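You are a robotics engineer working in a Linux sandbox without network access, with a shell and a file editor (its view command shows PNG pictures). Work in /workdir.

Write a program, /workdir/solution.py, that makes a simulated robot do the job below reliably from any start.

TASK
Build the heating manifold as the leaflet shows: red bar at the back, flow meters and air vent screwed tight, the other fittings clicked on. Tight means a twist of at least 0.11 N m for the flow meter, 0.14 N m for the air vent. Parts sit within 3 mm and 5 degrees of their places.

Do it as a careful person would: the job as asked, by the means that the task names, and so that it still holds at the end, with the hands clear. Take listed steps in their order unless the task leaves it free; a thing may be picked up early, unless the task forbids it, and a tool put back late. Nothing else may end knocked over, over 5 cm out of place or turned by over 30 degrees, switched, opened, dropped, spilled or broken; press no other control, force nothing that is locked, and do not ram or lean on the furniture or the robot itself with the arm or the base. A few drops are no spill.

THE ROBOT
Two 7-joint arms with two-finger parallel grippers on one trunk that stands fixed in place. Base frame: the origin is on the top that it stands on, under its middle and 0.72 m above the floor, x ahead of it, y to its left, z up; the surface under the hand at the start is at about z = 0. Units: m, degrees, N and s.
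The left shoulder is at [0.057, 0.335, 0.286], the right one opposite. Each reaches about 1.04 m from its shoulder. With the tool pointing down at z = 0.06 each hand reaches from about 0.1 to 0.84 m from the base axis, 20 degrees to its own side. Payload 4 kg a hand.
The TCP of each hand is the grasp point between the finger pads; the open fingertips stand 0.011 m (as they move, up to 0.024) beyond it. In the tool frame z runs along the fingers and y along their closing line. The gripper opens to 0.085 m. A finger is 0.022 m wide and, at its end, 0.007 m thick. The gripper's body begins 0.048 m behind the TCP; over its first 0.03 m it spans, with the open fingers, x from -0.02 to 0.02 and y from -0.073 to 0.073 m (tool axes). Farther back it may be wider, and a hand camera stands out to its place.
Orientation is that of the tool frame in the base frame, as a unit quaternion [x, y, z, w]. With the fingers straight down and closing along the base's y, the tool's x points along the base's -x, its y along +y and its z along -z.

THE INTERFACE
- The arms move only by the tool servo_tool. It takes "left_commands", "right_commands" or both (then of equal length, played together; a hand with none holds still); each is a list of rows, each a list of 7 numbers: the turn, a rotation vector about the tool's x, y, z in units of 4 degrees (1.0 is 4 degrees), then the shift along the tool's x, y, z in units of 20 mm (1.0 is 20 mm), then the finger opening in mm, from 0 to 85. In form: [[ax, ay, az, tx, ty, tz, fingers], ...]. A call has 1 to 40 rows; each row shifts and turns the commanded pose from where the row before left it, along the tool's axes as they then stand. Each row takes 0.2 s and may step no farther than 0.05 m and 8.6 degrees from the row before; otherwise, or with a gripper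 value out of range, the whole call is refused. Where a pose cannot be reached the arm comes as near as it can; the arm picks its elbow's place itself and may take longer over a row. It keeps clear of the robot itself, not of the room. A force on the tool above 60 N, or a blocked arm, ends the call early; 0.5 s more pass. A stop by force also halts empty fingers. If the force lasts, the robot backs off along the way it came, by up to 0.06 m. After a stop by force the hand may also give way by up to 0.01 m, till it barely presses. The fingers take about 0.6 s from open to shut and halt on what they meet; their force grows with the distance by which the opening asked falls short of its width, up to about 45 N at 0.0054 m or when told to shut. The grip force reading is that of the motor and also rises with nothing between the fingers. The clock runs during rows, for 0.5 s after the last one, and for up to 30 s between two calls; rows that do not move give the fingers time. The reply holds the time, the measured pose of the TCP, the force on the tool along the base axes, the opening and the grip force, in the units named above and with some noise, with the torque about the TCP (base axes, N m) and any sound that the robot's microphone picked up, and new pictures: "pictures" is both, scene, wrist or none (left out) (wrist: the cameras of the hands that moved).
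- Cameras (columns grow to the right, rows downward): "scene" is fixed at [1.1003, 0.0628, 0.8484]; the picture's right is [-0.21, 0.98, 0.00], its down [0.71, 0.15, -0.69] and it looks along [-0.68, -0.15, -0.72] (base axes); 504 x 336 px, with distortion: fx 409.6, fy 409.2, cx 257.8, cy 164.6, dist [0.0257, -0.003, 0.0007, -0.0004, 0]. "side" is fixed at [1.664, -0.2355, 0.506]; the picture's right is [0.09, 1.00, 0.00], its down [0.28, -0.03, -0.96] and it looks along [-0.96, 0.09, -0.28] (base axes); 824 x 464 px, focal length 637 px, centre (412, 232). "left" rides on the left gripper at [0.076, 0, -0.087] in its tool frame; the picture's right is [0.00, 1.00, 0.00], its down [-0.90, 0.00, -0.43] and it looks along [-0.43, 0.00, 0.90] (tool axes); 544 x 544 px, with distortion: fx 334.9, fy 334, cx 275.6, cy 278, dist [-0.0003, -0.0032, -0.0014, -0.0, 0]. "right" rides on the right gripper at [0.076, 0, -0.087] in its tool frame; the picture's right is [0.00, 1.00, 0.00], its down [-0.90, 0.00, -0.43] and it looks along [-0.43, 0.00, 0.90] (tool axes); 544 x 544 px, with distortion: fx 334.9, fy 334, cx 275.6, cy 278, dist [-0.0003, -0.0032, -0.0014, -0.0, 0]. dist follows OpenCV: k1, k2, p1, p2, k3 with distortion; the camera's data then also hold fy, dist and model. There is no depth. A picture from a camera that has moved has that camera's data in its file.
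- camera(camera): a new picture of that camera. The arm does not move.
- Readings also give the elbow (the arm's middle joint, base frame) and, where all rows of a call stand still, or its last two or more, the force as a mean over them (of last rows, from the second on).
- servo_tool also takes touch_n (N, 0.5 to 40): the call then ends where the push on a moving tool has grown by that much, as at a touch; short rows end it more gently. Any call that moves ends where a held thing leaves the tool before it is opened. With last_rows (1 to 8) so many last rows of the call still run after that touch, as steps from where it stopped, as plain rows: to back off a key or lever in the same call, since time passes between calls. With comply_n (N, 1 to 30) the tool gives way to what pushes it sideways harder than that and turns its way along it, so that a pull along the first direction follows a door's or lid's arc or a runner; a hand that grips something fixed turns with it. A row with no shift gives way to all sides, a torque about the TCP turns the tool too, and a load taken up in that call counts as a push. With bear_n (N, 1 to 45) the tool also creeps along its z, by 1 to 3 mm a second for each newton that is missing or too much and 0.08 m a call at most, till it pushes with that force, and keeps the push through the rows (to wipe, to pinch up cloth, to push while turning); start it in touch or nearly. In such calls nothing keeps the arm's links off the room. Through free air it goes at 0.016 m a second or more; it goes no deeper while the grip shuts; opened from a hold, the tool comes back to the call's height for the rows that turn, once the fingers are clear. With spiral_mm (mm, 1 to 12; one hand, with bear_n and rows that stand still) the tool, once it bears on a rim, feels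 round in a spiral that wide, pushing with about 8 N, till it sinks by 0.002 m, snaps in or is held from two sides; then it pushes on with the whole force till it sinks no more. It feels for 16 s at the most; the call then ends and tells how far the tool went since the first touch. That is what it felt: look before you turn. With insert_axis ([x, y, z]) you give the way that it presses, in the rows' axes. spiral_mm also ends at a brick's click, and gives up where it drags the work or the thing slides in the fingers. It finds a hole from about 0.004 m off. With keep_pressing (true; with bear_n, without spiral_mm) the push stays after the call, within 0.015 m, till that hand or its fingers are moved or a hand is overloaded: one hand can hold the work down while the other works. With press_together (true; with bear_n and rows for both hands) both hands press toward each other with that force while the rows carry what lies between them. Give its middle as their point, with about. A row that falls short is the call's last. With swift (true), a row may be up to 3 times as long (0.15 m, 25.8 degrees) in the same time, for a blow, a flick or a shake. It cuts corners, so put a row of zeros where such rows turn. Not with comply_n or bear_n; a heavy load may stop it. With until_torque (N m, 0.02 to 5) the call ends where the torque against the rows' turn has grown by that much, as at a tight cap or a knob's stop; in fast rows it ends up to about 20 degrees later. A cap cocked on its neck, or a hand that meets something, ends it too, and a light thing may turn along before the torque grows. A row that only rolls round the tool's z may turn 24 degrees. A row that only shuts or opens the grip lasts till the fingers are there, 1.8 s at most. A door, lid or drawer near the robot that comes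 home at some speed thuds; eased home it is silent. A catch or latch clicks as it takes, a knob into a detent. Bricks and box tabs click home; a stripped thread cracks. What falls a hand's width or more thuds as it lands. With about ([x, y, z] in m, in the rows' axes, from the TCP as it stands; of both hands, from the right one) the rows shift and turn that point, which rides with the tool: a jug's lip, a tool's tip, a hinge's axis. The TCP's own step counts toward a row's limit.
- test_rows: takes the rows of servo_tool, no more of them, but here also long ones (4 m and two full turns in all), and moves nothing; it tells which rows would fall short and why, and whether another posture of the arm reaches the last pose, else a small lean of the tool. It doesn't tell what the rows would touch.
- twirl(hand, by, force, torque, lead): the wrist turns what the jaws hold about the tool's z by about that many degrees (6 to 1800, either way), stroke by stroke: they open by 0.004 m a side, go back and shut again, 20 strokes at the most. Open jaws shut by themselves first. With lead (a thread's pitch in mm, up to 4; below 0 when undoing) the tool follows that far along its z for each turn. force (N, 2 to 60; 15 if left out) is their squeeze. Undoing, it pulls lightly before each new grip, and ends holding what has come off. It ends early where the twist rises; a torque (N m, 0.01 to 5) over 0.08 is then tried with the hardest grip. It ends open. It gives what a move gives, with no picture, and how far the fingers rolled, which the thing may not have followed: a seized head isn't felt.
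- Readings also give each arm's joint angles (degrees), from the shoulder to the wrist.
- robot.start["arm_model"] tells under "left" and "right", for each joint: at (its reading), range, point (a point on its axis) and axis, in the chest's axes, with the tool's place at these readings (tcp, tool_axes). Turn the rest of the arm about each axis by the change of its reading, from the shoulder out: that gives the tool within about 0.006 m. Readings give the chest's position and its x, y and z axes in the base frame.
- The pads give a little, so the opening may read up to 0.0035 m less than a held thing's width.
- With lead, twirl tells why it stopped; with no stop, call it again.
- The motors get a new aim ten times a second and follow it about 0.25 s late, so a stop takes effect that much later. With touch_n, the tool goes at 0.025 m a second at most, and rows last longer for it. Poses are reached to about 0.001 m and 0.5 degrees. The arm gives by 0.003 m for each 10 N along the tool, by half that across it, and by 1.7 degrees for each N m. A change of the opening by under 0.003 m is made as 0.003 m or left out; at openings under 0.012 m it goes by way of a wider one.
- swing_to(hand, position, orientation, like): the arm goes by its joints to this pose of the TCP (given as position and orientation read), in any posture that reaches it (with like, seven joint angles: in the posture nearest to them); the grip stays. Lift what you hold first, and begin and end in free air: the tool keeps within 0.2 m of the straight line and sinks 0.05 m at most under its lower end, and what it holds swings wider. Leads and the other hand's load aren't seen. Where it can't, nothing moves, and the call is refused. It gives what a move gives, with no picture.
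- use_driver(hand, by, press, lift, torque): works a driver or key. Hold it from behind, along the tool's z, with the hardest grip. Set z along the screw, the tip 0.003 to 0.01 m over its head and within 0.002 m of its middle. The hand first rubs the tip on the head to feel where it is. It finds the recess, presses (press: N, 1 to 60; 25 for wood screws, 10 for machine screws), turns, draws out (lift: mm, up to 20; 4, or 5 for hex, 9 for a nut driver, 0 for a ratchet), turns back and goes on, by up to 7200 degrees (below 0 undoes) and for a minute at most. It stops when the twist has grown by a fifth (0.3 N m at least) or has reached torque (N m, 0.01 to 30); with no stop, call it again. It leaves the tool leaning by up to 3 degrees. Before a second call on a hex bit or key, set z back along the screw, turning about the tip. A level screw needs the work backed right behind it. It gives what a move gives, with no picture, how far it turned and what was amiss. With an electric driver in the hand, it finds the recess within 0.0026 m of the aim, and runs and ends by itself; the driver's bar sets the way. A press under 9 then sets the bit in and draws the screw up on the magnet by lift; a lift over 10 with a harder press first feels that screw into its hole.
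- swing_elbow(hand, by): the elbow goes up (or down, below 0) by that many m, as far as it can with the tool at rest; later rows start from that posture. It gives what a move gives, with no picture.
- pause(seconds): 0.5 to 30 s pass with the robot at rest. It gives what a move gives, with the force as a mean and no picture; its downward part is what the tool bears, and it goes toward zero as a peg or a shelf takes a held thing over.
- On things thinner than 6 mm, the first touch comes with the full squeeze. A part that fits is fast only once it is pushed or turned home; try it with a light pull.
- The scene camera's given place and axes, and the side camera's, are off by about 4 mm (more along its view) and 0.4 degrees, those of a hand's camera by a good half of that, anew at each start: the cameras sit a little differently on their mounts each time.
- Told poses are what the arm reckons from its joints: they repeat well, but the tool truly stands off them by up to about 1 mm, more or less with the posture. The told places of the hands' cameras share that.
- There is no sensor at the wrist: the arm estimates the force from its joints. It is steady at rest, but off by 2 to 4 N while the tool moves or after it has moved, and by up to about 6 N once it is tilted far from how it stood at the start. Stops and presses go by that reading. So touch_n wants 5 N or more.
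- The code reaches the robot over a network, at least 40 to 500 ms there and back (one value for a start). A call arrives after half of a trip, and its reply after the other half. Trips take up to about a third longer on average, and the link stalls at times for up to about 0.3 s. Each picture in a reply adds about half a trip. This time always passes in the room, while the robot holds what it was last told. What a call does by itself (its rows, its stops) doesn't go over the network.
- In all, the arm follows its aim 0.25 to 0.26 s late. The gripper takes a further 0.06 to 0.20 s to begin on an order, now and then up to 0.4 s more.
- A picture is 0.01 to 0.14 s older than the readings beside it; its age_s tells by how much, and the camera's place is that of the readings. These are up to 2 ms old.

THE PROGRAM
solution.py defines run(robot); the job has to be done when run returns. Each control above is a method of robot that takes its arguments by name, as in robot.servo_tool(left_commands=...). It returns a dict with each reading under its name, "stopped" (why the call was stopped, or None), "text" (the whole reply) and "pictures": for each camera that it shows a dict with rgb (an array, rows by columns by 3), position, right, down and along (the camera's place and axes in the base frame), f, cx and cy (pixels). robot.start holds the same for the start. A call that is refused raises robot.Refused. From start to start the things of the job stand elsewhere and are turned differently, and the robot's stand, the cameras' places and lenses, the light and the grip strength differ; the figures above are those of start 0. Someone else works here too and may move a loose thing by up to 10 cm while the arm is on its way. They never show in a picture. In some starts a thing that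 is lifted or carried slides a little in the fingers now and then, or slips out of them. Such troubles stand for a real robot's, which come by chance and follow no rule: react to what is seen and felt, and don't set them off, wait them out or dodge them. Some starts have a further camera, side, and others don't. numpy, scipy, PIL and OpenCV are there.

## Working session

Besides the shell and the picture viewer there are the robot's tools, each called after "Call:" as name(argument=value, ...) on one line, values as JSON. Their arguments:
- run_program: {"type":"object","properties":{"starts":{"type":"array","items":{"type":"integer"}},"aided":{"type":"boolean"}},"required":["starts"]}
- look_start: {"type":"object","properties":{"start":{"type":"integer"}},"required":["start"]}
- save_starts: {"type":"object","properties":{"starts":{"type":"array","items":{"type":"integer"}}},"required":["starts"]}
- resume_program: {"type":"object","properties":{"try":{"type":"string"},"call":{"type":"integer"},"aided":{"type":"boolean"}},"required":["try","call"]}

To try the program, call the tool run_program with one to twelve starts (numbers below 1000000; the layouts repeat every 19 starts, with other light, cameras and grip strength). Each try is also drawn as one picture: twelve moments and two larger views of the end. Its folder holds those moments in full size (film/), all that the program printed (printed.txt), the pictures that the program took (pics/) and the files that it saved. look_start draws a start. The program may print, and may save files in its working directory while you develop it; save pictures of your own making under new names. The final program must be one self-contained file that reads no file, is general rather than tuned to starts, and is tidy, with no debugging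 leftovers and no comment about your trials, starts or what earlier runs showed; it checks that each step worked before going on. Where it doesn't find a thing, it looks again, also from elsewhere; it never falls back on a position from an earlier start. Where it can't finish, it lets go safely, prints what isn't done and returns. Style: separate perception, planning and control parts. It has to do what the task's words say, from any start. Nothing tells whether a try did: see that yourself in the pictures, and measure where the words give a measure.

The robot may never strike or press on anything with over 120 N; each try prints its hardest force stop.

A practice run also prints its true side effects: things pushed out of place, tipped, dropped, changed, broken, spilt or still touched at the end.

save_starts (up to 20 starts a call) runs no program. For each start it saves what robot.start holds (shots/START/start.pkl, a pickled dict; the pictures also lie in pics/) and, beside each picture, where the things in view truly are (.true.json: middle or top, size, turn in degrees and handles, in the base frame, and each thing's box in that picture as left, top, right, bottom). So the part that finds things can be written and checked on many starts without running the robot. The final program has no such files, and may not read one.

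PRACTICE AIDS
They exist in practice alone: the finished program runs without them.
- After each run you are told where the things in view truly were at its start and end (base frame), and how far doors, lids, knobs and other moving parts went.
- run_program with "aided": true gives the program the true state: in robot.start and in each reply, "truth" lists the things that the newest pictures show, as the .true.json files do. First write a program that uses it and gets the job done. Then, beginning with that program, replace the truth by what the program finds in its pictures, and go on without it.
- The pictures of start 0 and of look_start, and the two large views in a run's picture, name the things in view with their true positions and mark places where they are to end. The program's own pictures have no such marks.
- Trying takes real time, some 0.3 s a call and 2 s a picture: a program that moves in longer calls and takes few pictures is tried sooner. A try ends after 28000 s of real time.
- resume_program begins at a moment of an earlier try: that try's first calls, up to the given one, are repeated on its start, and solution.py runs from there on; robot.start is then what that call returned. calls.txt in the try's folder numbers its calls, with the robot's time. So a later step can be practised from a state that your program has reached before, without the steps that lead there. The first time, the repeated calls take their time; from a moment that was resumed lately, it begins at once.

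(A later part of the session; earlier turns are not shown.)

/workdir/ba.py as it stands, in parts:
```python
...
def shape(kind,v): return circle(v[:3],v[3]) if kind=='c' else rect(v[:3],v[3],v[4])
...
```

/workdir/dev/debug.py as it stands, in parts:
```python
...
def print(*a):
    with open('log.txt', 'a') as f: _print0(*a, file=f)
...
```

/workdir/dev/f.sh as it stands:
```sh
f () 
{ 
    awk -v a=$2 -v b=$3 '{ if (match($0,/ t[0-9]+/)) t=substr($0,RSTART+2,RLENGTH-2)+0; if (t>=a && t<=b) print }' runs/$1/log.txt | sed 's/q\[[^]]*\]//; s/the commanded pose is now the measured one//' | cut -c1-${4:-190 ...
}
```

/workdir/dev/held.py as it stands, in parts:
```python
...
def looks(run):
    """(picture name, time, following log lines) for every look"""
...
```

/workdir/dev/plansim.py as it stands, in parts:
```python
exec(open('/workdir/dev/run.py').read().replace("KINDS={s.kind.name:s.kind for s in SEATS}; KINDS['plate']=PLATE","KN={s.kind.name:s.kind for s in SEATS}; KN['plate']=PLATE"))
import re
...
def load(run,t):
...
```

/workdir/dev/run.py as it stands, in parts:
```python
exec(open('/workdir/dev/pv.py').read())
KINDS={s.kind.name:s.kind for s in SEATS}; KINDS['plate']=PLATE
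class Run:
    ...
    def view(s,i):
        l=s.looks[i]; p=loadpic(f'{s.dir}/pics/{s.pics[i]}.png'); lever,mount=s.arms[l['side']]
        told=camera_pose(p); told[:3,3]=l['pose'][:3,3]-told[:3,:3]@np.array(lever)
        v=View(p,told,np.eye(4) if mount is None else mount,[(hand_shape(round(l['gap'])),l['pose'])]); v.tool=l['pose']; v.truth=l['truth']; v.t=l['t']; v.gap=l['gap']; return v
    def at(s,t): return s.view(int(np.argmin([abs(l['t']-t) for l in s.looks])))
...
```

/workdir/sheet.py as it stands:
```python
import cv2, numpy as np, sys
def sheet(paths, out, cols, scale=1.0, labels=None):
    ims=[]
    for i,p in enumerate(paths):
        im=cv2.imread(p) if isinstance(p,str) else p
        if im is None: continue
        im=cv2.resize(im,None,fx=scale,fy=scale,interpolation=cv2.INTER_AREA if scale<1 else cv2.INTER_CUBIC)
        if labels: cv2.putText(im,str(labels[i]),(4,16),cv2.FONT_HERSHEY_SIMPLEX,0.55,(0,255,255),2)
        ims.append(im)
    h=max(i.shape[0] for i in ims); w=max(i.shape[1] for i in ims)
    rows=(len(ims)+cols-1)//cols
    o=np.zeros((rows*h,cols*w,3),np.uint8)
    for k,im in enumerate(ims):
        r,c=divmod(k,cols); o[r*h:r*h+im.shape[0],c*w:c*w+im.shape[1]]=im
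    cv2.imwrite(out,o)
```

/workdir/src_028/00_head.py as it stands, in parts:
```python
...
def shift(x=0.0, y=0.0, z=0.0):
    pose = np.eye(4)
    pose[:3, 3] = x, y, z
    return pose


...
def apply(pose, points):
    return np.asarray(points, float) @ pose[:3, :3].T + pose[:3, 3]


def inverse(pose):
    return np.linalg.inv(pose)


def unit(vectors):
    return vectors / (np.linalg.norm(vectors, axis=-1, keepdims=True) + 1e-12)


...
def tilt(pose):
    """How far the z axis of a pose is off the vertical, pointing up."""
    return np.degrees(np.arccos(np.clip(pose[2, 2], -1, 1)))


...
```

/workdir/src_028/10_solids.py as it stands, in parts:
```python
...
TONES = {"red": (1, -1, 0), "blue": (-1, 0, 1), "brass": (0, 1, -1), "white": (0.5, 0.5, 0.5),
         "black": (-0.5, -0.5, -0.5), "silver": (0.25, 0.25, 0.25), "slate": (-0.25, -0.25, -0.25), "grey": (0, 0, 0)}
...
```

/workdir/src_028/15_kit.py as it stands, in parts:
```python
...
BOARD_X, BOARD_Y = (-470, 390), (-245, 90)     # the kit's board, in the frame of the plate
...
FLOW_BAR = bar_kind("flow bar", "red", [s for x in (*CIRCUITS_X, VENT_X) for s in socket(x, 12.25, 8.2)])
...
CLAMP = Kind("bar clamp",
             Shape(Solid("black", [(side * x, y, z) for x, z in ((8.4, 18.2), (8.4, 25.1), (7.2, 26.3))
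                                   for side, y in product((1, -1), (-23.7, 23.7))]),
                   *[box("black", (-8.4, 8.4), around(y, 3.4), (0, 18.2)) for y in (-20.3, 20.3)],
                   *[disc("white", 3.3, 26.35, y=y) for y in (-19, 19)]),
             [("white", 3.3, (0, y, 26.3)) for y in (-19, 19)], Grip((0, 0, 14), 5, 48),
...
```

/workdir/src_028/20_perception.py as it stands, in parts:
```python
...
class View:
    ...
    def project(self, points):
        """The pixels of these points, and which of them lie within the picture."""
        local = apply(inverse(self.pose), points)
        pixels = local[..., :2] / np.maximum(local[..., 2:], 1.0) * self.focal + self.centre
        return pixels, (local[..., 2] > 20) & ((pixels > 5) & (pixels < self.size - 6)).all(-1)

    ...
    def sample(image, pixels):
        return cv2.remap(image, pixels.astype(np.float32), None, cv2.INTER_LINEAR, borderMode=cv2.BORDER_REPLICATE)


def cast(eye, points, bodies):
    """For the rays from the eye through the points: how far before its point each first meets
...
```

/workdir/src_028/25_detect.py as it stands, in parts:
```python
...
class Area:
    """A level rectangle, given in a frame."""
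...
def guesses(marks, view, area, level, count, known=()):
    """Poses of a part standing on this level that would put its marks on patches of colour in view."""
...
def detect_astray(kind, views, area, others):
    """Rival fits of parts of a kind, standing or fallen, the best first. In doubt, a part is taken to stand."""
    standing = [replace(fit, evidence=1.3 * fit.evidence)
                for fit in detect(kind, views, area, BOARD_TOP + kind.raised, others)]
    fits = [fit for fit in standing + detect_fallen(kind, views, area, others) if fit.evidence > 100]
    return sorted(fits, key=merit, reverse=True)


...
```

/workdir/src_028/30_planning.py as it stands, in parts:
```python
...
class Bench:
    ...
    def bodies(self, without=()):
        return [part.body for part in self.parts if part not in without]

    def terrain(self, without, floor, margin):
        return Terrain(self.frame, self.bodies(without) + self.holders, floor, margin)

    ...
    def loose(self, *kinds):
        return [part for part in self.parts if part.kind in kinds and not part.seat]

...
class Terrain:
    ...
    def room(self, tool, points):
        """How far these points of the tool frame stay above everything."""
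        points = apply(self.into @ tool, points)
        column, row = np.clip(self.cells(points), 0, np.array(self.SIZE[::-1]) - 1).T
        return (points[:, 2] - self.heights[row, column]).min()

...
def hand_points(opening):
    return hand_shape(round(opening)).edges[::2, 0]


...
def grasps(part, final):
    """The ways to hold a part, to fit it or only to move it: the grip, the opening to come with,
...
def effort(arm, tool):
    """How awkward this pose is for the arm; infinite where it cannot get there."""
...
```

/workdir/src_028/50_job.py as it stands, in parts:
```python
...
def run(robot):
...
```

```bash
cd /workdir && cat > dev/sh.py <<'E'
# usage: python dev/sh.py out run:t run:t ...   -> /tmp/out.png
import sys
exec(open('/workdir/dev/run.py').read().replace("KINDS={s","KN={s").replace("KINDS['plate']","KN['plate']"))
ims=[]; cache={}
for a in sys.argv[2:]:
    r,t=a.split(':'); R=cache.get(r) or Run(r); cache[r]=R; v=R.at(float(t)); im=np.ascontiguousarray(np.clip(v.rgb,0,255).astype(np.uint8)[...,::-1])
    cv2.putText(im,f'{r[4:]} t{v.t:.0f}',(5,18),0,0.55,(0,255,255),1); ims.append(im)
n=min(3,len(ims))
while len(ims)%n: ims.append(np.zeros_like(ims[0]))
cv2.imwrite(f'/tmp/{sys.argv[1]}.png',np.vstack([np.hstack(ims[i:i+n]) for i in range(0,len(ims),n)]))
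E
python dev/sh.py a 028_start61:220 028_start61:226; for r in 58:564:740 59:1135:1215; do IFS=: read n a b <<<$r; echo == $n; . dev/f.sh; f 028_start$n $a $b 240 | grep -E "ASTRAY|NOTE|PLAN|CANNOT|MISHAP|DROP|BARE|GRIP|HELD" | head -16; done
```

```text
== 58
  BARE [-202. -165.] [ 338. -201.] [  -6. -177.] [-282. -117.] [-422.   51.] [ 266. -201.] [  26. -125.] [ -38. -125.] 13
  GRIP valve actuator (-350.7,-24.0,18.0|-0.0|-0.0,-0.0) d[-0.4  0.4 -0. ] s0.73 err[-0.2  0.4 -0.5] tilt 0/0
  HELD valve actuator  (-281.9,-117.3,95.7|-44.9|-0.2,0.0) d[-0.  0.  0.] rot[-0. -0.  0.] err[ 0.1 -0.2 -0.8] tilt 0/0 s 0.74 0.74
  HELD valve actuator  (-282.5,-116.3,36.1|-45.4|0.1,0.2) d[-0. -0.  0.] rot[-0.  0.  0.] err[ 0.3  0.2 -0.4] tilt 0/0 s 0.70 0.70
  GRIP valve actuator (-350.2,50.3,18.0|0.0|-0.0,-0.0) d[ 0.3 -0.2 -0. ] s0.61 err[-0.4  0.4 -0.5] tilt 0/0
  HELD valve actuator  (-202.4,-165.3,95.8|-45.4|-0.1,-0.3) d[-0. -0. -0.] rot[ 0. -0.  0.] err[-0.2  0.5 -0.7] tilt 0/0 s 0.67 0.67
  HELD valve actuator  (-201.2,-165.1,36.6|-45.4|-0.5,0.2) d[ 0. -0.  0.] rot[ 0. -0.  0.] err[0.1 0.2 0.1] tilt 1/0 s 0.81 0.81
!! MISHAP the bar clamp cannot be reached t693
  BARE [-386. -113.] [ 338. -201.] [   2. -189.] [  18. -129.] [ 206. -201.] [-422.   47.] [ 278. -201.] [ -42. -133.] 14
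!! MISHAP the bar clamp cannot be reached t718
  BARE [-386. -113.] [ 338. -201.] [   2. -189.] [  18. -129.] [ 206. -201.] [-422.   47.] [ 278. -201.] [ -42. -133.] 14
!! MISHAP the bar clamp cannot be reached t720
  BARE [-386. -113.] [ 338. -201.] [   2. -189.] [  18. -129.] [ 206. -201.] [-422.   47.] [ 278. -201.] [ -42. -133.] 14
!! MISHAP the bar clamp cannot be reached t723
  BARE [-386. -113.] [ 338. -201.] [   2. -189.] [  18. -129.] [ 206. -201.] [-422.   47.] [ 278. -201.] [ -42. -133.] 14
!! MISHAP the bar clamp cannot be reached t726
== 59
  GRIP air vent (275.5,-26.1,20.0|-0.0|0.0,-0.0) d[-0.1  0.1 -0. ] s0.54
## DROP air vent at row 12 t1159
!! MISHAP dev drop t1159
!! MISHAP the air vent cannot be reached t1177
  BARE [  26. -205.] [ 334. -205.] [-318. -121.] [ -34. -201.] [  30. -145.] [-202. -149.] [ 266. -205.] [-422.   47.] 15
!! MISHAP the air vent cannot be reached t1204
  BARE [  26. -205.] [ 334. -205.] [-318. -121.] [ -34. -201.] [  30. -145.] [-202. -149.] [ 266. -205.] [-422.   47.] 15
!! MISHAP the air vent cannot be reached t1206
  BARE [  26. -205.] [ 334. -205.] [-318. -121.] [ -34. -201.] [  30. -145.] [-202. -149.] [ 266. -205.] [-422.   47.] 15
!! MISHAP the air vent cannot be reached t1207
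  BARE [  26. -205.] [ 334. -205.] [-318. -121.] [ -34. -201.] [  30. -145.] [-202. -149.] [ 266. -205.] [-422.   47.] 15
!! MISHAP the air vent cannot be reached t1209
  BARE [  26. -205.] [ 334. -205.] [-318. -121.] [ -34. -201.] [  30. -145.] [-202. -149.] [ 266. -205.] [-422.   47.] 15
!! MISHAP the air vent cannot be reached t1211
  BARE [  26. -205.] [ 334. -205.] [-318. -121.] [ -34. -201.] [  30. -145.] [-202. -149.] [ 266. -205.] [-422.   47.] 15
!! MISHAP the air vent cannot be reached t1213
```

View /tmp/a.png

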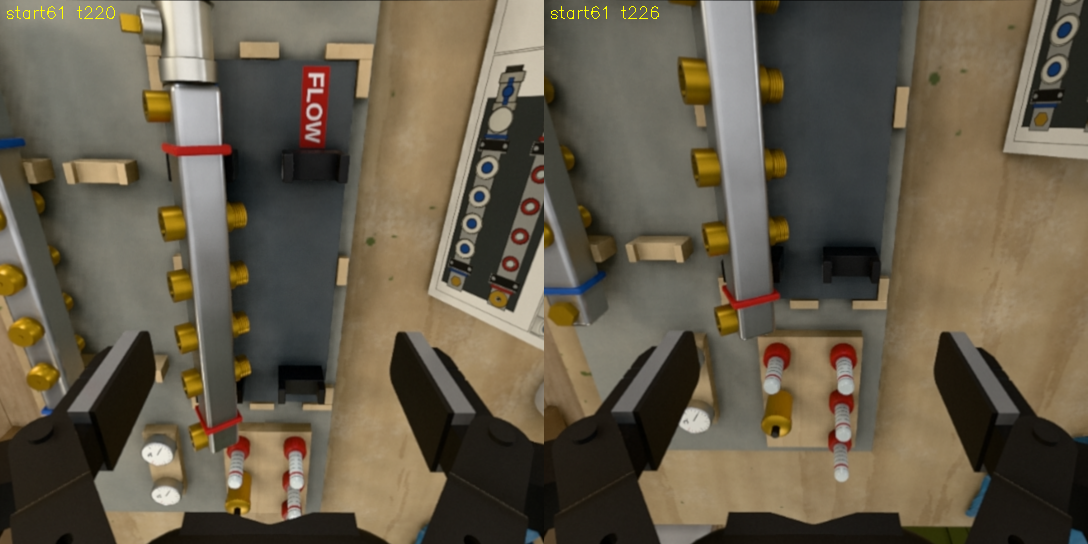

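```bash
cd /workdir && cat > /tmp/a.py <<'E'
import sys; sys.argv=['x','lib']
exec(open('/workdir/dev/plansim.py').read())
job=load('028_start61',238); b=job.bench
part=b.loose(FLOW_BAR)[0]; print(part.pose.round(2), tilt(part.pose))
under=apply(part.pose, part.kind.shape.corners)[:,2].min(); print(under)
s,e=(b.terrain([part],f,2) for f in (under,0))
tg=b.plate.pose@shift(0,42,28)
for g,o,G,c in grasps(part,False):
    a,t=part.pose@G,tg@G
    if c==0 and 180-tilt(a)<65 and 180-tilt(t)<65:
        pts=hand_points(o)
        print(round(180-tilt(a)),round(180-tilt(t)),[ (round(effort(arm,a),0),round(effort(arm,t),0)) for arm in job.arms], round(s.room(a,pts)),round(e.room(t,pts)))
E
python /tmp/a.py; head -20 dev/pv.py
```

```text
[[  0.    -0.48   0.88 471.8 ]
 [  1.     0.    -0.   173.16]
 [ -0.     0.88   0.48  61.03]
 [  0.     0.     0.     1.  ]] 61.24587817631511
43.16507319651584
61 0 [(inf, np.float64(0.0)), (inf, np.float64(3.0))] -48 56
56 5 [(inf, np.float64(11.0)), (inf, np.float64(13.0))] -36 56
51 10 [(inf, np.float64(21.0)), (inf, np.float64(23.0))] -24 56
46 15 [(np.float64(120.0), np.float64(36.0)), (inf, np.float64(33.0))] -12 56
41 20 [(np.float64(93.0), np.float64(62.0)), (inf, np.float64(43.0))] 0 -24
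36 25 [(np.float64(75.0), inf), (inf, np.float64(53.0))] 12 -72
31 30 [(np.float64(63.0), inf), (inf, np.float64(63.0))] 25 -112
26 35 [(np.float64(53.0), inf), (inf, np.float64(74.0))] 32 -134
21 40 [(np.float64(43.0), inf), (inf, np.float64(84.0))] 34 -151
16 45 [(np.float64(33.0), inf), (inf, np.float64(97.0))] 35 -169
11 50 [(np.float64(22.0), inf), (np.float64(62.0), np.float64(116.0))] 37 -185
6 55 [(np.float64(13.0), inf), (np.float64(33.0), np.float64(143.0))] 39 -198
1 60 [(np.float64(3.0), inf), (np.float64(11.0), np.float64(177.0))] 42 -211
4 65 [(np.float64(8.0), inf), (np.float64(10.0), np.float64(218.0))] 41 -224
4 65 [(inf, inf), (np.float64(14.0), np.float64(218.0))] 41 -289
1 60 [(inf, inf), (np.float64(15.0), np.float64(178.0))] 42 -277
6 55 [(inf, inf), (np.float64(37.0), np.float64(144.0))] 39 -266
11 50 [(inf, inf), (np.float64(66.0), np.float64(118.0))] 37 -255
16 45 [(inf, inf), (inf, np.float64(98.0))] 35 -243
21 40 [(inf, inf), (inf, np.float64(85.0))] 34 -232
26 35 [(inf, inf), (inf, np.float64(75.0))] 32 -221
31 30 [(inf, inf), (inf, np.float64(66.0))] 30 -210
36 25 [(inf, inf), (inf, np.float64(56.0))] 29 -199
41 20 [(inf, inf), (inf, np.float64(46.0))] 28 -180
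46 15 [(inf, inf), (inf, np.float64(36.0))] 27 -150
51 10 [(inf, inf), (inf, np.float64(26.0))] 26 56
56 5 [(inf, inf), (inf, np.float64(16.0))] 25 56
61 0 [(inf, inf), (inf, np.float64(6.0))] 24 56
import sys,json,pickle,glob,os,time
sys.path.insert(0,'/workdir')
from sheet import sheet
for f in sorted(glob.glob('/workdir/src/*.py')): exec(compile(open(f).read(),f,'exec'))
np.set_printoptions(precision=2,suppress=True,linewidth=170)
def loadpic(path):
    d=json.load(open(path.replace('.png','.json'))); d['rgb']=cv2.imread(path)[:,:,::-1].copy(); return d
def draw(view,items,s=2,others=()):
    im=cv2.resize((255*(view.rgb.clip(0,255)[:,:,::-1]/255)**0.8).astype(np.uint8),None,fx=s,fy=s,interpolation=cv2.INTER_CUBIC)
    for shape,pose in items:
        pts,n,c=outline(shape,pose,view,[o for o in list(items)+list(others) if o[1] is not pose])
        if not len(pts): continue
        off=measure_edges(view,pts,n,c,2)[0]
        for p,o in zip(view.project(pts)[0],off):
            cv2.circle(im,tuple(((p+.5)*s*4-2).astype(int)),4,(0,255,0) if abs(o)<1 else (255,0,255),-1,cv2.LINE_AA,2)
    return im
CAM=pose_of((76,0,-87),np.array([[0,1,0],[-0.9032,0,-0.4293],[-0.4293,0,0.9032]]).T)
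def board_of(n):
    t=[t for t in json.load(open(f'/workdir/shots/{n}/pics/000_scene.true.json'))['things'] if t['name']=='flow bar'][0]
    return shift(t['centre'][0]*1000,t['centre'][1]*1000,0)@turn(z=t['yaw'])@shift(32.2,128)
```

```bash
cd /workdir && cat > dev/g.sh <<'E'
# g RUN T0 T1 [pattern] [n] [width]: log lines between two times, by the time of the motion lines
g () { awk -v a=$2 -v b=$3 '{ if (match($0,/^    [lr] t[0-9]+/)) t=substr($0,8,RLENGTH-7)+0; else if (match($0,/^== .* t[0-9.]+ real/)) { n=split($0,w," "); t=substr(w[n-2],2)+0 }; if (t>=a && t<=b) print }' runs/$1/log.txt | sed 's/q\[[^]]*\]//; s/the commanded pose is now the measured one//; s/|-\?0.0,-\?0.0)/)/g' | grep -E "${4:-ASTRAY|NOTE|PLAN|CANNOT|MISHAP|DROP}" | head -${5:-20} | cut -c1-${6:-200}; }
E
. dev/g.sh; g 028_start58 430 722; echo; g 028_start59 1150 1205; echo; g 028_start71 640 890
```

```text
  PLAN fit bar clamp t0>0 w48/64.0 right part(-425.1,-106.3,18.0|-0.2) tool(-425.1,-106.3,44.2|-0.2) aim(-118.2,50.0,89.2|-0.2) cost 19 0.0s
## DROP bar clamp at row 11 t472
!! MISHAP dev drop t472
  ASTRAY bar clamp 47.6s (-377.8,-109.8,18.0|-177.2)0.91/575 t0 err[-1.   0.1  0.2] tilt 0/0 (-394.0,-21.4,44.9|-142.6|1.0,0.6)0.84/281 t179 err[ 0.1 -0.1  0.7] tilt 179/180 (-394.0,-21.4,44.9|37.4|1.
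  NOTE bar clamp (-394.0,-21.4,44.9|-142.6|1.0,0.6) t179 err[ 0.1 -0.1  0.7] tilt 179/180
  NOPLAN bar clamp (-394.0,-21.4,44.9|-142.6|1.0,0.6) t179 72 places {'final': False} 0.3s
  NOPLAN bar clamp (-394.0,-21.4,44.9|-142.6|1.0,0.6) t179 36 places {'final': False} 0.2s
  PLAN fit bar clamp t0>0 w48/64.0 right part(-377.8,-109.8,18.0|2.8) tool(-377.8,-109.8,44.2|2.8) aim(-118.2,50.0,89.2|-0.2) cost 6 0.0s
  NOPLAN bar clamp (-394.0,-21.4,44.9|-142.6|1.0,0.6) t179 72 places {'final': False} 0.2s
  NOPLAN bar clamp (-394.0,-21.4,44.9|-142.6|1.0,0.6) t179 36 places {'final': False} 0.2s
  PLAN move valve actuator t0>0 w40/56.0 right part(-350.6,-24.6,18.0|-0.0) tool(-350.6,-24.6,57.4|45.0) aim(-282.0,-117.0,57.4|-0.1) cost 33 1.0s
  ASTRAY valve actuator 21.4s (-275.6,-24.9,18.0|0.0)0.94/476 t0 err[ 0.  -0.5 -0.5] tilt 0/0 (-275.2,50.1,18.0|0.0)0.93/470 t0 err[ 0.3 -0.4 -0.5] tilt 0/0 (-282.0,-116.6,18.0|0.0)0.95/430 t0 err[-0.
  NOTE valve actuator (-282.0,-116.6,18.0|0.0) t0 err[-0.7 -0.3 -0.5] tilt 0/0
  NOPLAN bar clamp (-393.8,-21.3,44.9|-142.6|1.0,0.6) t179 72 places {'final': False} 0.3s
  NOPLAN bar clamp (-393.8,-21.3,44.9|-142.6|1.0,0.6) t179 36 places {'final': False} 0.3s
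  PLAN move valve actuator t0>0 w40/56.0 right part(-350.2,50.5,18.0|0.0) tool(-350.2,50.5,57.4|45.0) aim(-202.0,-165.0,57.4|-0.1) cost 34 1.3s
  ASTRAY valve actuator 22.1s (-202.9,-165.8,18.0|0.0)0.95/431 t0 err[-0.7  0.2 -0.5] tilt 0/0 (-282.0,-116.4,18.0|0.0)0.94/375 t0 err[-0.7 -0.  -0.5] tilt 0/0 (-275.6,-24.5,18.0|0.0)0.90/387 t0 err[ 
  NOTE valve actuator (-202.9,-165.8,18.0|0.0) t0 err[-0.7  0.2 -0.5] tilt 0/0
  NOPLAN bar clamp (-393.8,-21.3,44.9|-142.6|1.0,0.6) t179 72 places {'final': False} 0.4s
  NOPLAN bar clamp (-393.8,-21.3,44.9|-142.6|1.0,0.6) t179 36 places {'final': False} 0.3s

## DROP air vent at row 12 t1159
!! MISHAP dev drop t1159
  ASTRAY air vent 23.9s (178.6,-7.4,45.1|3.1|84.2,3.1)0.76/194 t95 (178.6,-5.5,45.1|4.6|83.6,4.5)0.76/191 t94 (178.3,-8.4,42.6|4.1|84.8,4.1)0.74/191 t93
  NOTE air vent (178.6,-7.4,45.1|3.1|84.2,3.1) t95
  NOPLAN air vent (178.6,-7.4,45.1|3.1|84.2,3.1) t95 72 places {'final': False} 0.2s
  NOPLAN air vent (178.6,-7.4,45.1|3.1|84.2,3.1) t95 36 places {'final': False} 0.1s
!! MISHAP the air vent cannot be reached t1177
  NOPLAN air vent (178.6,-7.4,45.1|3.1|84.2,3.1) t95 72 places {'final': False} 0.1s
  NOPLAN air vent (178.6,-7.4,45.1|3.1|84.2,3.1) t95 36 places {'final': False} 0.1s
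!! MISHAP the air vent cannot be reached t1204

  NOPLAN bar clamp (-165.4,-63.7,55.2|87.3|-8.0,-5.7) t170 72 places {'final': False} 0.3s
  NOPLAN bar clamp (-165.4,-63.7,55.2|87.3|-8.0,-5.7) t170 36 places {'final': False} 0.3s
  NOPLAN bar clamp (-318.9,-64.5,18.0|-20.2) t0 2 places {'final': True} 0.0s
  PLAN move bar clamp t0>0 w48/55.0 right part(-318.9,-64.5,18.0|-20.2) tool(-318.9,-64.5,48.2|159.8) aim(-210.0,-173.0,48.2|179.8) cost 76 0.1s
  ASTRAY bar clamp 45.8s (-209.9,-172.9,18.0|-179.7)0.96/595 t0 err[ 0.1 -0.1  0.2] tilt 0/0 (-209.9,-172.9,17.3|-179.7)0.96/452 t0 err[ 0.  -0.1 -0.5] tilt 0/0 (-209.9,-172.9,17.3|-179.7)0.96/444 t0 
  NOTE bar clamp (-209.9,-172.9,18.0|-179.7) t0 err[ 0.1 -0.1  0.2] tilt 0/0
  NOPLAN bar clamp (-163.6,-64.8,55.2|84.6|-8.3,-5.3) t170 72 places {'final': False} 0.3s
  NOPLAN bar clamp (-163.6,-64.8,55.2|84.6|-8.3,-5.3) t170 36 places {'final': False} 0.3s
  PLAN fit bar clamp t0>0 w48/64.0 left part(-209.9,-172.9,18.0|-179.7) tool(-209.9,-172.9,44.2|-179.7) aim(-111.7,46.4,89.2|-0.5) cost 14 0.0s
  NOPLAN bar clamp (-163.6,-64.8,55.2|84.6|-8.3,-5.3) t170 72 places {'final': False} 0.3s
  NOPLAN bar clamp (-163.6,-64.8,55.2|84.6|-8.3,-5.3) t170 36 places {'final': False} 0.3s
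  PLAN move valve actuator t0>0 w40/56.0 left part(-269.0,-29.0,18.0|0.0) tool(-269.0,-29.0,57.4|0.0) aim(-6.0,-173.0,57.4|-0.2) cost 4 1.9s
  ASTRAY valve actuator 24.1s (-6.4,-173.9,18.0|0.0)0.94/426 t0 err[-0.5 -1.4 -0.5] tilt 0/0 (-6.4,-173.9,18.1|119.2)0.94/328 t0 err[-0.5 -1.4 -0.4] tilt 0/0 (-6.4,-173.9,18.1|-61.7)0.94/328 t0 err[-0
  NOTE valve actuator (-6.4,-173.9,18.0|0.0) t0 err[-0.5 -1.4 -0.5] tilt 0/0
  NOPLAN bar clamp (-158.5,-65.0,55.2|84.2|-8.3,-5.2) t170 72 places {'final': False} 0.3s
  NOPLAN bar clamp (-158.5,-65.0,55.2|84.2|-8.3,-5.2) t170 36 places {'final': False} 0.3s
!! MISHAP the bar clamp cannot be reached t866
```

```bash
cd /workdir && . dev/g.sh; g 028_start71 517 640 "ASTRAY|NOTE|DROP|MISHAP|LOC bar" 12 420; echo; g 028_start63 676 1100 "ASTRAY|NOTE|DROP|MISHAP|LOC bar" 14 330; echo;  g 028_start73 2090 2150 "ASTRAY|NOTE|DROP|MISHAP|PLAN" 6 250; python dev/sh.py a 028_start71:555 028_start63:722 028_start73:2122
```

```text
  LOC bar clamp+0 (109.9,44.4,62.7|-0.5) d[ 0.1 -0.  -0.3] s0.79 err[ 0.2 -0.8 -0.1] tilt 0/0
  LOC bar clamp+0 (-371.1,-111.0,17.9|-0.5) d[-0.7 -0.6 -0.1] s0.84 err[-0.4 -0.6  0.1] tilt 0/0
  LOC bar clamp+0 (-371.0,-110.8,18.0|-0.5) d[ 0.1  0.2 -0. ] s0.87 err[-0.2 -0.4  0.2] tilt 0/0
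## DROP bar clamp at row 12 t542
!! MISHAP dev drop t542
  LOC bar clamp+0 (-418.3,-110.4,18.0|-0.3) d[-0.1 -0.1 -0. ] s0.91 err[ 0.4 -0.2  0.2] tilt 0/0
  LOC bar clamp+0 (-318.9,-64.5,18.0|-20.2) d[-0.1 -0.1 -0. ] s0.85 err[ 0.7 -0.   0.2] tilt 0/0
  ASTRAY bar clamp 44.4s (-318.9,-64.5,18.0|-20.2)0.85/424 t0 err[ 0.7 -0.   0.2] tilt 0/0 (-418.3,-110.4,18.0|-0.3)0.91/220 t0 err[ 0.4 -0.2  0.2] tilt 0/0 (-165.4,-63.7,55.2|87.3|-8.0,-5.7)0.80/217 t170 err[112.1  32.2  15.2] tilt 170/90
  NOTE bar clamp (-165.4,-63.7,55.2|87.3|-8.0,-5.7) t170 err[112.1  32.2  15.2] tilt 170/90
  LOC bar clamp+0 (-418.3,-110.3,17.9|-0.1) d[-0.   0.1 -0.1] s0.89 err[ 0.4 -0.1  0.1] tilt 0/0
  LOC bar clamp+0 (-418.6,-110.3,17.7|-0.2) d[-0.3 -0.  -0.3] s0.88 err[ 0.1 -0.1 -0.1] tilt 0/0

  LOC bar clamp+0 (109.8,-33.2,62.8|-0.1) d[ 0.   0.1 -0.2] s0.89 err[0.8 0.1 0. ] tilt 0/0
  LOC bar clamp+0 (-419.2,-105.6,18.1|0.1) d[-0.   0.1  0.1] s0.89 err[-0.  -0.5  0.3] tilt 0/0
  LOC bar clamp+0 (-419.1,-105.5,18.1|0.1) d[0.1 0.1 0.1] s0.87 err[ 0.1 -0.4  0.3] tilt 0/0
## DROP bar clamp at row 9 t717
!! MISHAP dev drop t717
  LOC bar clamp+0 (-369.3,-110.5,18.2|0.1) d[ 1.7 -4.8  0.2] s0.96 err[-0.2 -0.3  0.4] tilt 0/0
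  ASTRAY bar clamp 50.5s (-369.3,-110.5,18.0|-179.9)0.96/620 t0 err[-0.2 -0.3  0.2] tilt 0/0
  LOC bar clamp+0 (-369.6,-110.7,18.1|0.2) d[-0.2 -0.2  0.1] s0.96 err[-0.4 -0.5  0.3] tilt 0/0
  ASTRAY bar clamp 176.9s (-369.6,-110.7,18.0|-179.8)0.96/616 t0 err[-0.4 -0.5  0.2] tilt 0/0 (-154.9,187.8,-2.4|-85.9|1.3,-29.3)0.53/243 t29 err[-263.8  130.6  -66.9] tilt 29/0 (-154.8,187.7,-2.3|-85.8|1.3,-29.2)0.53/239 t29 err[-263.7  130.5  -66.8] tilt 29/0
  LOC bar clamp+0 (-369.3,-110.7,18.1|0.1) d[ 0.3 -0.   0.1] s0.90 err[-0.1 -0.5  0.3] tilt 0/0
  LOC bar clamp+0 (-369.6,-110.6,18.1|0.2) d[-0.3  0.1  0.1] s0.87 err[-0.4 -0.4  0.3] tilt 0/0
  LOC bar clamp+0 (-112.3,51.0,62.9|-0.1) d[ 0.   0.  -0.1] s0.88 err[ 0.5 -0.2  0.1] tilt 0/0
  ASTRAY bar clamp 41.2s (-474.0,-91.3,7.9|90.6|0.2,-88.6)0.55/209 t91 err[ -3.9  -0.1 -12.5] tilt 91/90 (-474.8,-64.7,6.9|-90.0|-1.1,86.4)0.55/195 t93 err[ -4.4   0.2 -13.9] tilt 93/90 (-474.4,-64.7,7.9|-89.8|-1.4,86.2)0.55/194 t94 err[ -4.    0.2 -12.9] tilt 94/90
  ASTRAY bar clamp 181.2s (-153.6,187.7,-1.4|-86.4|0.4,-29.9)0.53/245 t30 err[-40.7 129.9 -66. ] tilt 30/0 (-152.9,188.7,-0.3|-87.3|0.0,-33.2)0.52/248 t33 err[-40.1 130.2 -65.3] tilt 33/0 (-139.4,169.4,31.1|96.5|6.5,-31.2)0.64/199 t148 err[-28.  125.  -56.1] tilt 148/0

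  PLAN fit valve actuator t0>0 w40/56.0 right part(-260.5,50.0,18.0|0.0) tool(-260.5,50.0,59.4|0.0) aim(82.9,-37.2,121.4|-0.2) cost 7 0.1s
!! MISHAP the right arm was stopped: stopped in row 27 (right hand): the held thing left the tool;  t2111
  ASTRAY valve actuator 25.1s (96.8,3.0,22.6|-47.9)0.83/317 t0 err[-0.4  0.3 -1.9] tilt 0/0 (96.8,3.0,22.6|6.7)0.83/316 t0 err[-0.4  0.3 -1.9] tilt 0/0 (96.8,3.0,22.6|-5.7)0.82/316 t0 err[-0.4  0.3 -1.9] tilt 0/0
  NOTE valve actuator (96.8,3.0,22.6|-47.9) t0 err[-0.4  0.3 -1.9] tilt 0/0
  NOPLAN valve actuator (96.8,3.0,22.6|-47.9) t0 8 places {'final': True} 0.0s
  NOPLAN valve actuator (96.8,3.0,22.6|-47.9) t0 72 places {'final': False} 0.1s
```

View /tmp/a.png

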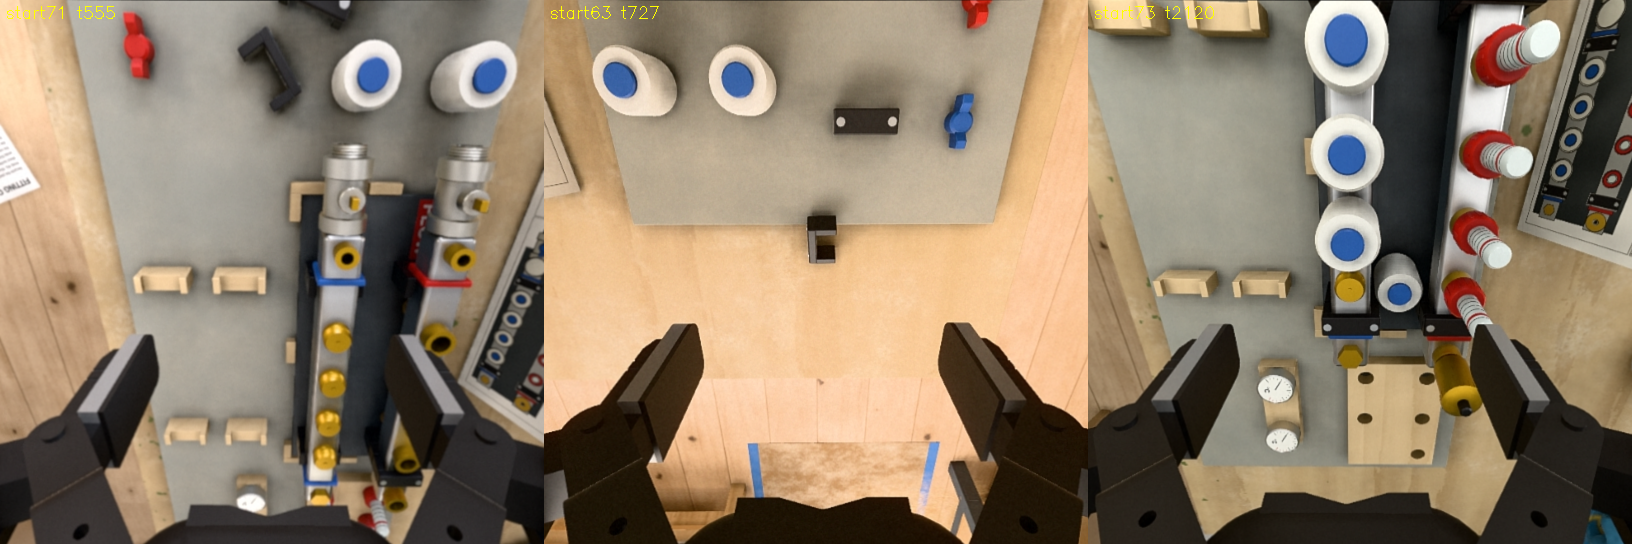

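```bash
cd /workdir && grep -h "PLAN move \(dial\|red\|blue\)" runs/02[78]_*/log.txt | cut -c1-150 | head; grep -h "NOTE \(dial\|red\|blue\)" runs/028_*/log.txt | cut -c1-120; grep -h "ASTRAY \(dial\|red\|blue\)" runs/027_*/log.txt | cut -c1-120 | head -30; cat > /tmp/a.py <<'E'
import sys; sys.argv=['x','lib']
exec(open('/workdir/dev/plansim.py').read())
job=load('028_start71',550); b=job.bench; R=Run('028_start71')
views=[R.view(i) for i,l in enumerate(R.looks) if 545<l['t']<565 and l['pose'][2,3]>200]; print([round(v.t) for v in views])
F=inverse(b.frame)
area = Area(b.frame, np.add(BOARD_X, (-120, 120)), np.add(BOARD_Y, (-60, 80)))
for v in views:
  for level in (18,73):
    print(round(v.t),level,[tuple(apply(F,p[:3,3])[:2].round().astype(int).tolist()) for p in guesses(CLAMP.fallen_marks,v,area,level,10,[*b.bodies(),*v.blockers])])
for f in detect_astray(CLAMP,views,area,b.bodies()): print(apply(F,f.pose[:3,3]).round(),round(tilt(f.pose)),round(f.support,2),round(f.evidence))
E
python /tmp/a.py
```

```text
  NOTE dial thermometer (232.8,-126.7,20.0|0.0|0.0,0.0) t0 err[-0.6  0.5 -0. ] tilt 0/0
  NOTE red valve handle (-276.5,-193.3,18.0|3.2|0.0,0.0) t0 err[-0.4  0.3 -0.3] tilt 0/0
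  NOTE red valve handle (-253.6,-107.7,18.0|2.0|0.0,0.0) t0 err[ 0.1  0.4 -0.3] tilt 0/0
  NOTE blue valve handle (-275.8,-107.0,18.0|-0.1|0.0,0.0) t0
  NOTE dial thermometer (213.8,-118.3,20.0|0.0|0.0,-0.0) t0 err[-1.2  0.  -0. ] tilt 0/0
  NOTE blue valve handle (-357.3,-180.5,18.0|1.4|-0.0,0.0) t0
  NOTE dial thermometer (219.7,-117.3,19.8|-0.8|0.0,0.0) t0 err[ 0.9  0.2 -0.3] tilt 0/0
  NOTE blue valve handle (-371.8,-189.4,18.0|10.4|0.0,0.0) t0
  NOTE dial thermometer (226.6,-128.8,20.0|0.0|0.0,0.0) t0 err[-0.8 -0.3 -0. ] tilt 0/0
  NOTE blue valve handle (-371.1,-190.8,18.0|1.6|0.0,-0.0) t0
  ASTRAY dial thermometer 21.0s (-35.9,-16.2,42.4|-3.8|-80.2,3.8)0.52/144 t81 err[-1841.9   970.6   751.4] tilt 81/36
  ASTRAY dial thermometer 20.9s
  ASTRAY dial thermometer 18.6s (-36.0,-16.9,42.0|-5.3|-78.2,5.3)0.52/145 t79 err[-1841.9   970.3   751.3] tilt 79/36
  ASTRAY dial thermometer 19.3s
  ASTRAY dial thermometer 18.5s (-35.8,-16.3,42.0|-4.5|-78.0,4.4)0.52/145 t79 err[-1841.7   970.6   751.5] tilt 79/36
  ASTRAY dial thermometer 20.3s
  ASTRAY dial thermometer 19.8s
  ASTRAY blue valve handle 29.3s
  ASTRAY blue valve handle 30.4s
  ASTRAY blue valve handle 28.5s
  ASTRAY blue valve handle 28.4s
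  ASTRAY blue valve handle 28.0s
  ASTRAY blue valve handle 29.2s
  ASTRAY blue valve handle 28.4s
  ASTRAY dial thermometer 22.8s (304.2,-74.7,7.7|93.1|0.2,-4.2)0.64/232 t4 err[ 82.1  52.1 -12.4] tilt 4/0 (131.5,-40.3,
  ASTRAY dial thermometer 24.0s (304.2,-76.3,7.8|-58.6|0.0,0.0)0.66/238 t0 err[ 82.   51.5 -12.3] tilt 0/0 (-97.3,-128.9
  ASTRAY dial thermometer 21.7s (302.7,-74.2,7.8|122.4|3.9,-6.1)0.64/231 t7 err[ 81.4  52.2 -12.4] tilt 7/0 (-97.2,-131.
  ASTRAY dial thermometer 21.4s (303.2,-74.6,8.1|119.0|2.6,-4.8)0.66/238 t5 err[ 81.6  52.1 -11.9] tilt 5/0 (-97.7,-128.
  ASTRAY dial thermometer 21.0s (304.3,-74.3,8.4|107.8|1.9,-5.9)0.67/241 t6 err[ 82.6  52.1 -11.7] tilt 6/0 (309.5,-76.7
  ASTRAY dial thermometer 22.4s (305.0,-76.9,7.4|-59.0|0.0,0.0)0.67/243 t0 err[ 82.8  50.8 -12.7] tilt 0/0 (-85.9,-129.3
  ASTRAY dial thermometer 18.5s (303.4,-75.2,8.1|137.8|5.0,-4.5)0.66/241 t7 err[ 82.4  51.5 -12. ] tilt 7/0 (-100.1,-205
  ASTRAY dial thermometer 17.6s (31.5,-90.0,20.0|0.0|0.0,-0.0)0.67/318 t0 err[-0.5  0.1  2. ] tilt 0/0 (34.8,-89.9,17.9|
  ASTRAY dial thermometer 24.2s (281.7,-109.4,34.1|149.2|30.5,-17.6)0.66/225 t36 err[54.9 10.5 11.6] tilt 36/0 (291.0,-1
  ASTRAY dial thermometer 23.3s (-14.4,-200.3,20.0|0.0|0.0,-0.0)0.59/275 t0 err[-247.7  -76.5   -0. ] tilt 0/0 (-13.1,-1
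  ASTRAY dial thermometer 21.1s (-14.3,-199.5,20.0|0.0|0.0,-0.0)0.60/282 t0 err[ 125.  -241.5  -61. ] tilt 0/0 (-13.6,-1
  ASTRAY blue valve handle 24.1s (-348.0,-179.2,18.0|-0.7|0.0,0.0)0.77/213 t0 (-349.5,-179.5,16.1|179.1|4.8,1.2)0.79/168
  ASTRAY dial thermometer 21.4s (287.9,-136.3,20.0|0.0|0.0,-0.0)0.52/245 t0 err[81.4  0.8 -0. ] tilt 0/0 (285.0,-136.8,2
  ASTRAY dial thermometer 83.6s (207.1,-140.0,21.5|-93.4|0.6,10.1)0.66/223 t10 err[ 0.7 -0.6  1.3] tilt 10/0 (288.2,-136
  ASTRAY dial thermometer 26.6s (22.1,-101.1,20.0|0.0|-0.0,0.0)0.68/321 t0 err[-0.5 -0.1  2. ] tilt 0/0 (25.6,-101.5,18.
  ASTRAY dial thermometer 20.1s (113.0,-65.1,28.1|62.9|-22.6,-48.8)0.66/198 t58 err[-109.7   46.3    2. ] tilt 58/0 (113
[552, 555]
552 18 [(94, -63), (-127, -60), (96, 24), (-127, 26), (-290, -101), (-264, -87), (-177, -60), (-86, -60), (-297, -187), (-288, -185)]
552 73 [(20, 2), (-163, 2), (17, -70), (-163, -67), (-292, -96), (-276, -87), (-201, -67), (-132, -67), (-295, -168), (-319, -60)]
555 18 [(96, -63), (99, 24), (-124, -60), (-177, -60), (-288, -103), (29, 168), (-105, 139), (-261, -84), (-283, -185), (-62, 31)]
555 73 [(32, -67), (34, 2), (-136, 5), (-148, -67), (-124, -65), (-189, -67), (-278, -99), (-259, -87), (-276, -166), (-192, 5)]
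[-319.  -65.   18.] 0 0.82 239
[-130.  -61.   18.] 17 0.61 168
[-123.  -64.   55.] 173 0.71 131
[-123.  -64.   55.] 173 0.71 131
[-126.  -67.   77.] 0 0.52 176
[-111.  -60.   -3.] 0 0.67 131
[-111.  -60.   -3.] 0 0.67 131
[-132.  -69.  121.] 173 0.61 142
[-132.  -69.  121.] 173 0.61 142
[-121.  -62.   20.] 0 0.58 147
[-121.  -62.   20.] 0 0.57 146
[-113.  -60.   -1.] 0 0.59 137
[-113.  -60.   -1.] 0 0.59 137
[111. -64.   2.] 0 0.57 141
[-121.  -62.   21.] 0 0.56 139
[111. -64.   2.] 0 0.56 138
[111. -64.   2.] 0 0.56 138
[111. -64.   2.] 0 0.56 138
[-108.  -61.   -0.] 0 0.55 137
[-130.  -69.  119.] 174 0.57 125
[111. -65.  18.] 0 0.5 114
```

```bash
cd /workdir && cat > dev/seeds.py <<'E'
import sys; sys.argv=['x','lib']
exec(open('/workdir/dev/plansim.py').read())
def spots2(view, area, colour, radius, height, count, known, demote):
    step = max(1.0, radius / 5); points = area.points(step, height)
    pixels, inside = view.project(points)
    tone = view.sample(view.log @ np.float32(TONES[colour]), pixels)
    inner, outer = (cv2.GaussianBlur(tone, (0, 0), share * radius / step) for share in (0.5, 1.3))
    strength = (inner - outer) * inside
    peaks = (strength == maximum_filter(strength, 5)) & (strength > 0.03)
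    points,strength=points[peaks],strength[peaks]
    hid,behind=cast(view.pose[:3,3],points,known)
    strength=strength*np.where(behind@TONES[colour]>0,demote,1)
    return points[hid<0][np.argsort(-strength[hid<0])][:count]
for f in sorted(glob.glob('/workdir/runs/02[78]_*/looks.pkl')):
    run=f.split('/')[-2]; R=Run(run); seen=[]
    for i,l in enumerate(R.looks):
        if l['pose'][2,3]<220 or l['gap']<80 or not l['truth']: continue
        for x in l['truth']:
            if x['name']!='bar clamp' or x['tilt']<20: continue
            c=1000*np.array(x['centre'])
            if sum(np.linalg.norm(c-s)<10 for s in seen)>=2: continue
            v=R.view(i)
            if not v.project(c)[1] or cast(v.pose[:3,3],c[None],v.blockers)[0][0]>0: continue
            seen.append(c); b=load(run,l['t']).bench
            known=[p.body for p in b.parts if not(p.kind is CLAMP and not p.seat and not p.stands)]+v.blockers
            area = Area(b.frame, np.add(BOARD_X, (-120, 120)), np.add(BOARD_Y, (-60, 80))); row=''
            for r,d in ((12,1),(12,.3),(16,.3),(20,.3),(24,.3)):
                s=spots2(v,area,'black',r,36,30,known,d); e=v.pose[:3,3]
                if not len(s): row+=' |   -   '; continue
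                dist=np.linalg.norm(np.cross(unit(s-e),c-e),axis=1); k=dist.argmin(); row+=f' | {k:2d} {dist[k]:3.0f}'
            print(run[9:],round(l['t']),apply(inverse(b.frame),c).round().astype(int),x['tilt'],row)
E
time python dev/seeds.py
```

```text
19 634 [ -65 -106   31] 180  |  2  14 |  0  14 |  1  14 |  0  16 |  0  13
19 638 [ -65 -106   31] 180  |  5  13 |  1  13 |  1  13 |  0  15 |  0  13
19 1284 [-245 -128   27] 90  |  1  13 |  1  13 |  2  13 |  2   7 |  1   4
19 1288 [-245 -128   27] 90  |  2  16 |  2  16 |  2  13 |  2  11 |  1   7
20 358 [-125 -149   27] 90  |  0  16 |  0  16 |  0  12 |  1   7 |  0   1
20 362 [-125 -149   27] 90  |  0  16 |  0  16 |  1  11 |  0  12 |  0   6
20 830 [-77 -93  33] 160  |  0  16 |  0  16 |  1  14 |  0  13 |  0  10
20 834 [-77 -93  33] 160  |  1  15 |  1  15 |  0  15 |  0  14 |  0   9
24 289 [74 15 48] 146  |  5  13 | 17  13 | 16  14 |  8  13 |  7  54
24 292 [74 15 48] 146  | 10  14 | 21  14 |  3  14 |  5  15 |  8  47
25 563 [-379 -125   27] 90  |  3  12 |  1  12 |  0  12 |  0   9 |  0   8
25 571 [-379 -125   27] 90  |  0  15 |  0  15 |  0  12 |  0  12 |  0   9
35 340 [-57  -5  48] 90  |  3  15 | 20  15 | 11  15 | 10  13 |  8  16
35 343 [-57  -5  48] 90  |  2  12 | 22  12 | 13  12 |  8  11 |  6  13
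37 325 [-294 -123   27] 90  |  7  17 |  1  17 |  0  17 |  0  17 |  0  17
37 346 [-294 -123   27] 90  |  1  17 |  1  17 |  0  15 |  0  17 |  0  16
37 437 [  50 -144   27] 90  |  6  13 |  2  13 |  0  19 |  0  16 |  0  16
37 440 [  50 -144   27] 90  |  2  19 |  0  19 |  0  16 |  0  19 |  0  20
37 857 [ 298 -213   27] 90  |  5  13 |  0  13 |  2  10 |  0   7 |  2   3
37 860 [ 298 -213   27] 90  |  3  11 |  0  11 |  0   6 |  0   3 |  0   3
37 1144 [-153 -144   27] 90  |  0  15 |  0  15 |  0  14 |  0  12 |  1  10
37 1147 [-153 -144   27] 90  |  2   8 |  1   8 |  0  10 |  0   8 |  0   6
54 492 [-391 -126   27] 90  |  3  15 |  1  15 |  1  10 |  0   3 |  0   5
54 495 [-391 -126   27] 90  |  3  15 |  2  15 |  1  10 |  0   5 |  0   3
58 482 [-394  -21   31] 180  |  3  14 |  1  14 |  1  12 |  0   9 |  0   5
58 486 [-394  -21   31] 180  |  1  13 |  0  13 |  1  10 |  0   6 |  0   2
63 727 [-470  -78   20] 90  |  0  11 |  0  11 |  0   8 |  0  11 |  0   5
63 730 [-470  -78   20] 90  |  0   9 |  0   9 |  0   8 |  0   7 |  0   5
71 552 [-276  -95   27] 90  |  4  15 |  0  15 |  1  13 |  0   5 |  0   6
71 555 [-276  -95   27] 90  |  4  16 |  0  16 |  0  13 |  1   8 |  1   6
73 513 [-425  -83   31] 180  |  1  14 |  1  14 |  1  10 |  0  11 |  0   7
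73 516 [-425  -83   31] 180  |  1  16 |  1  16 |  1  13 |  1   9 |  0   8
73 598 [-158 -169   27] 90  |  1  10 |  0  10 |  1   6 |  0   4 |  0   5
73 600 [-158 -169   27] 90  |  3  14 |  1  14 |  1  12 |  0   8 |  0   3
real	0m23.051s
user	0m16.517s
sys	0m3.760s
```

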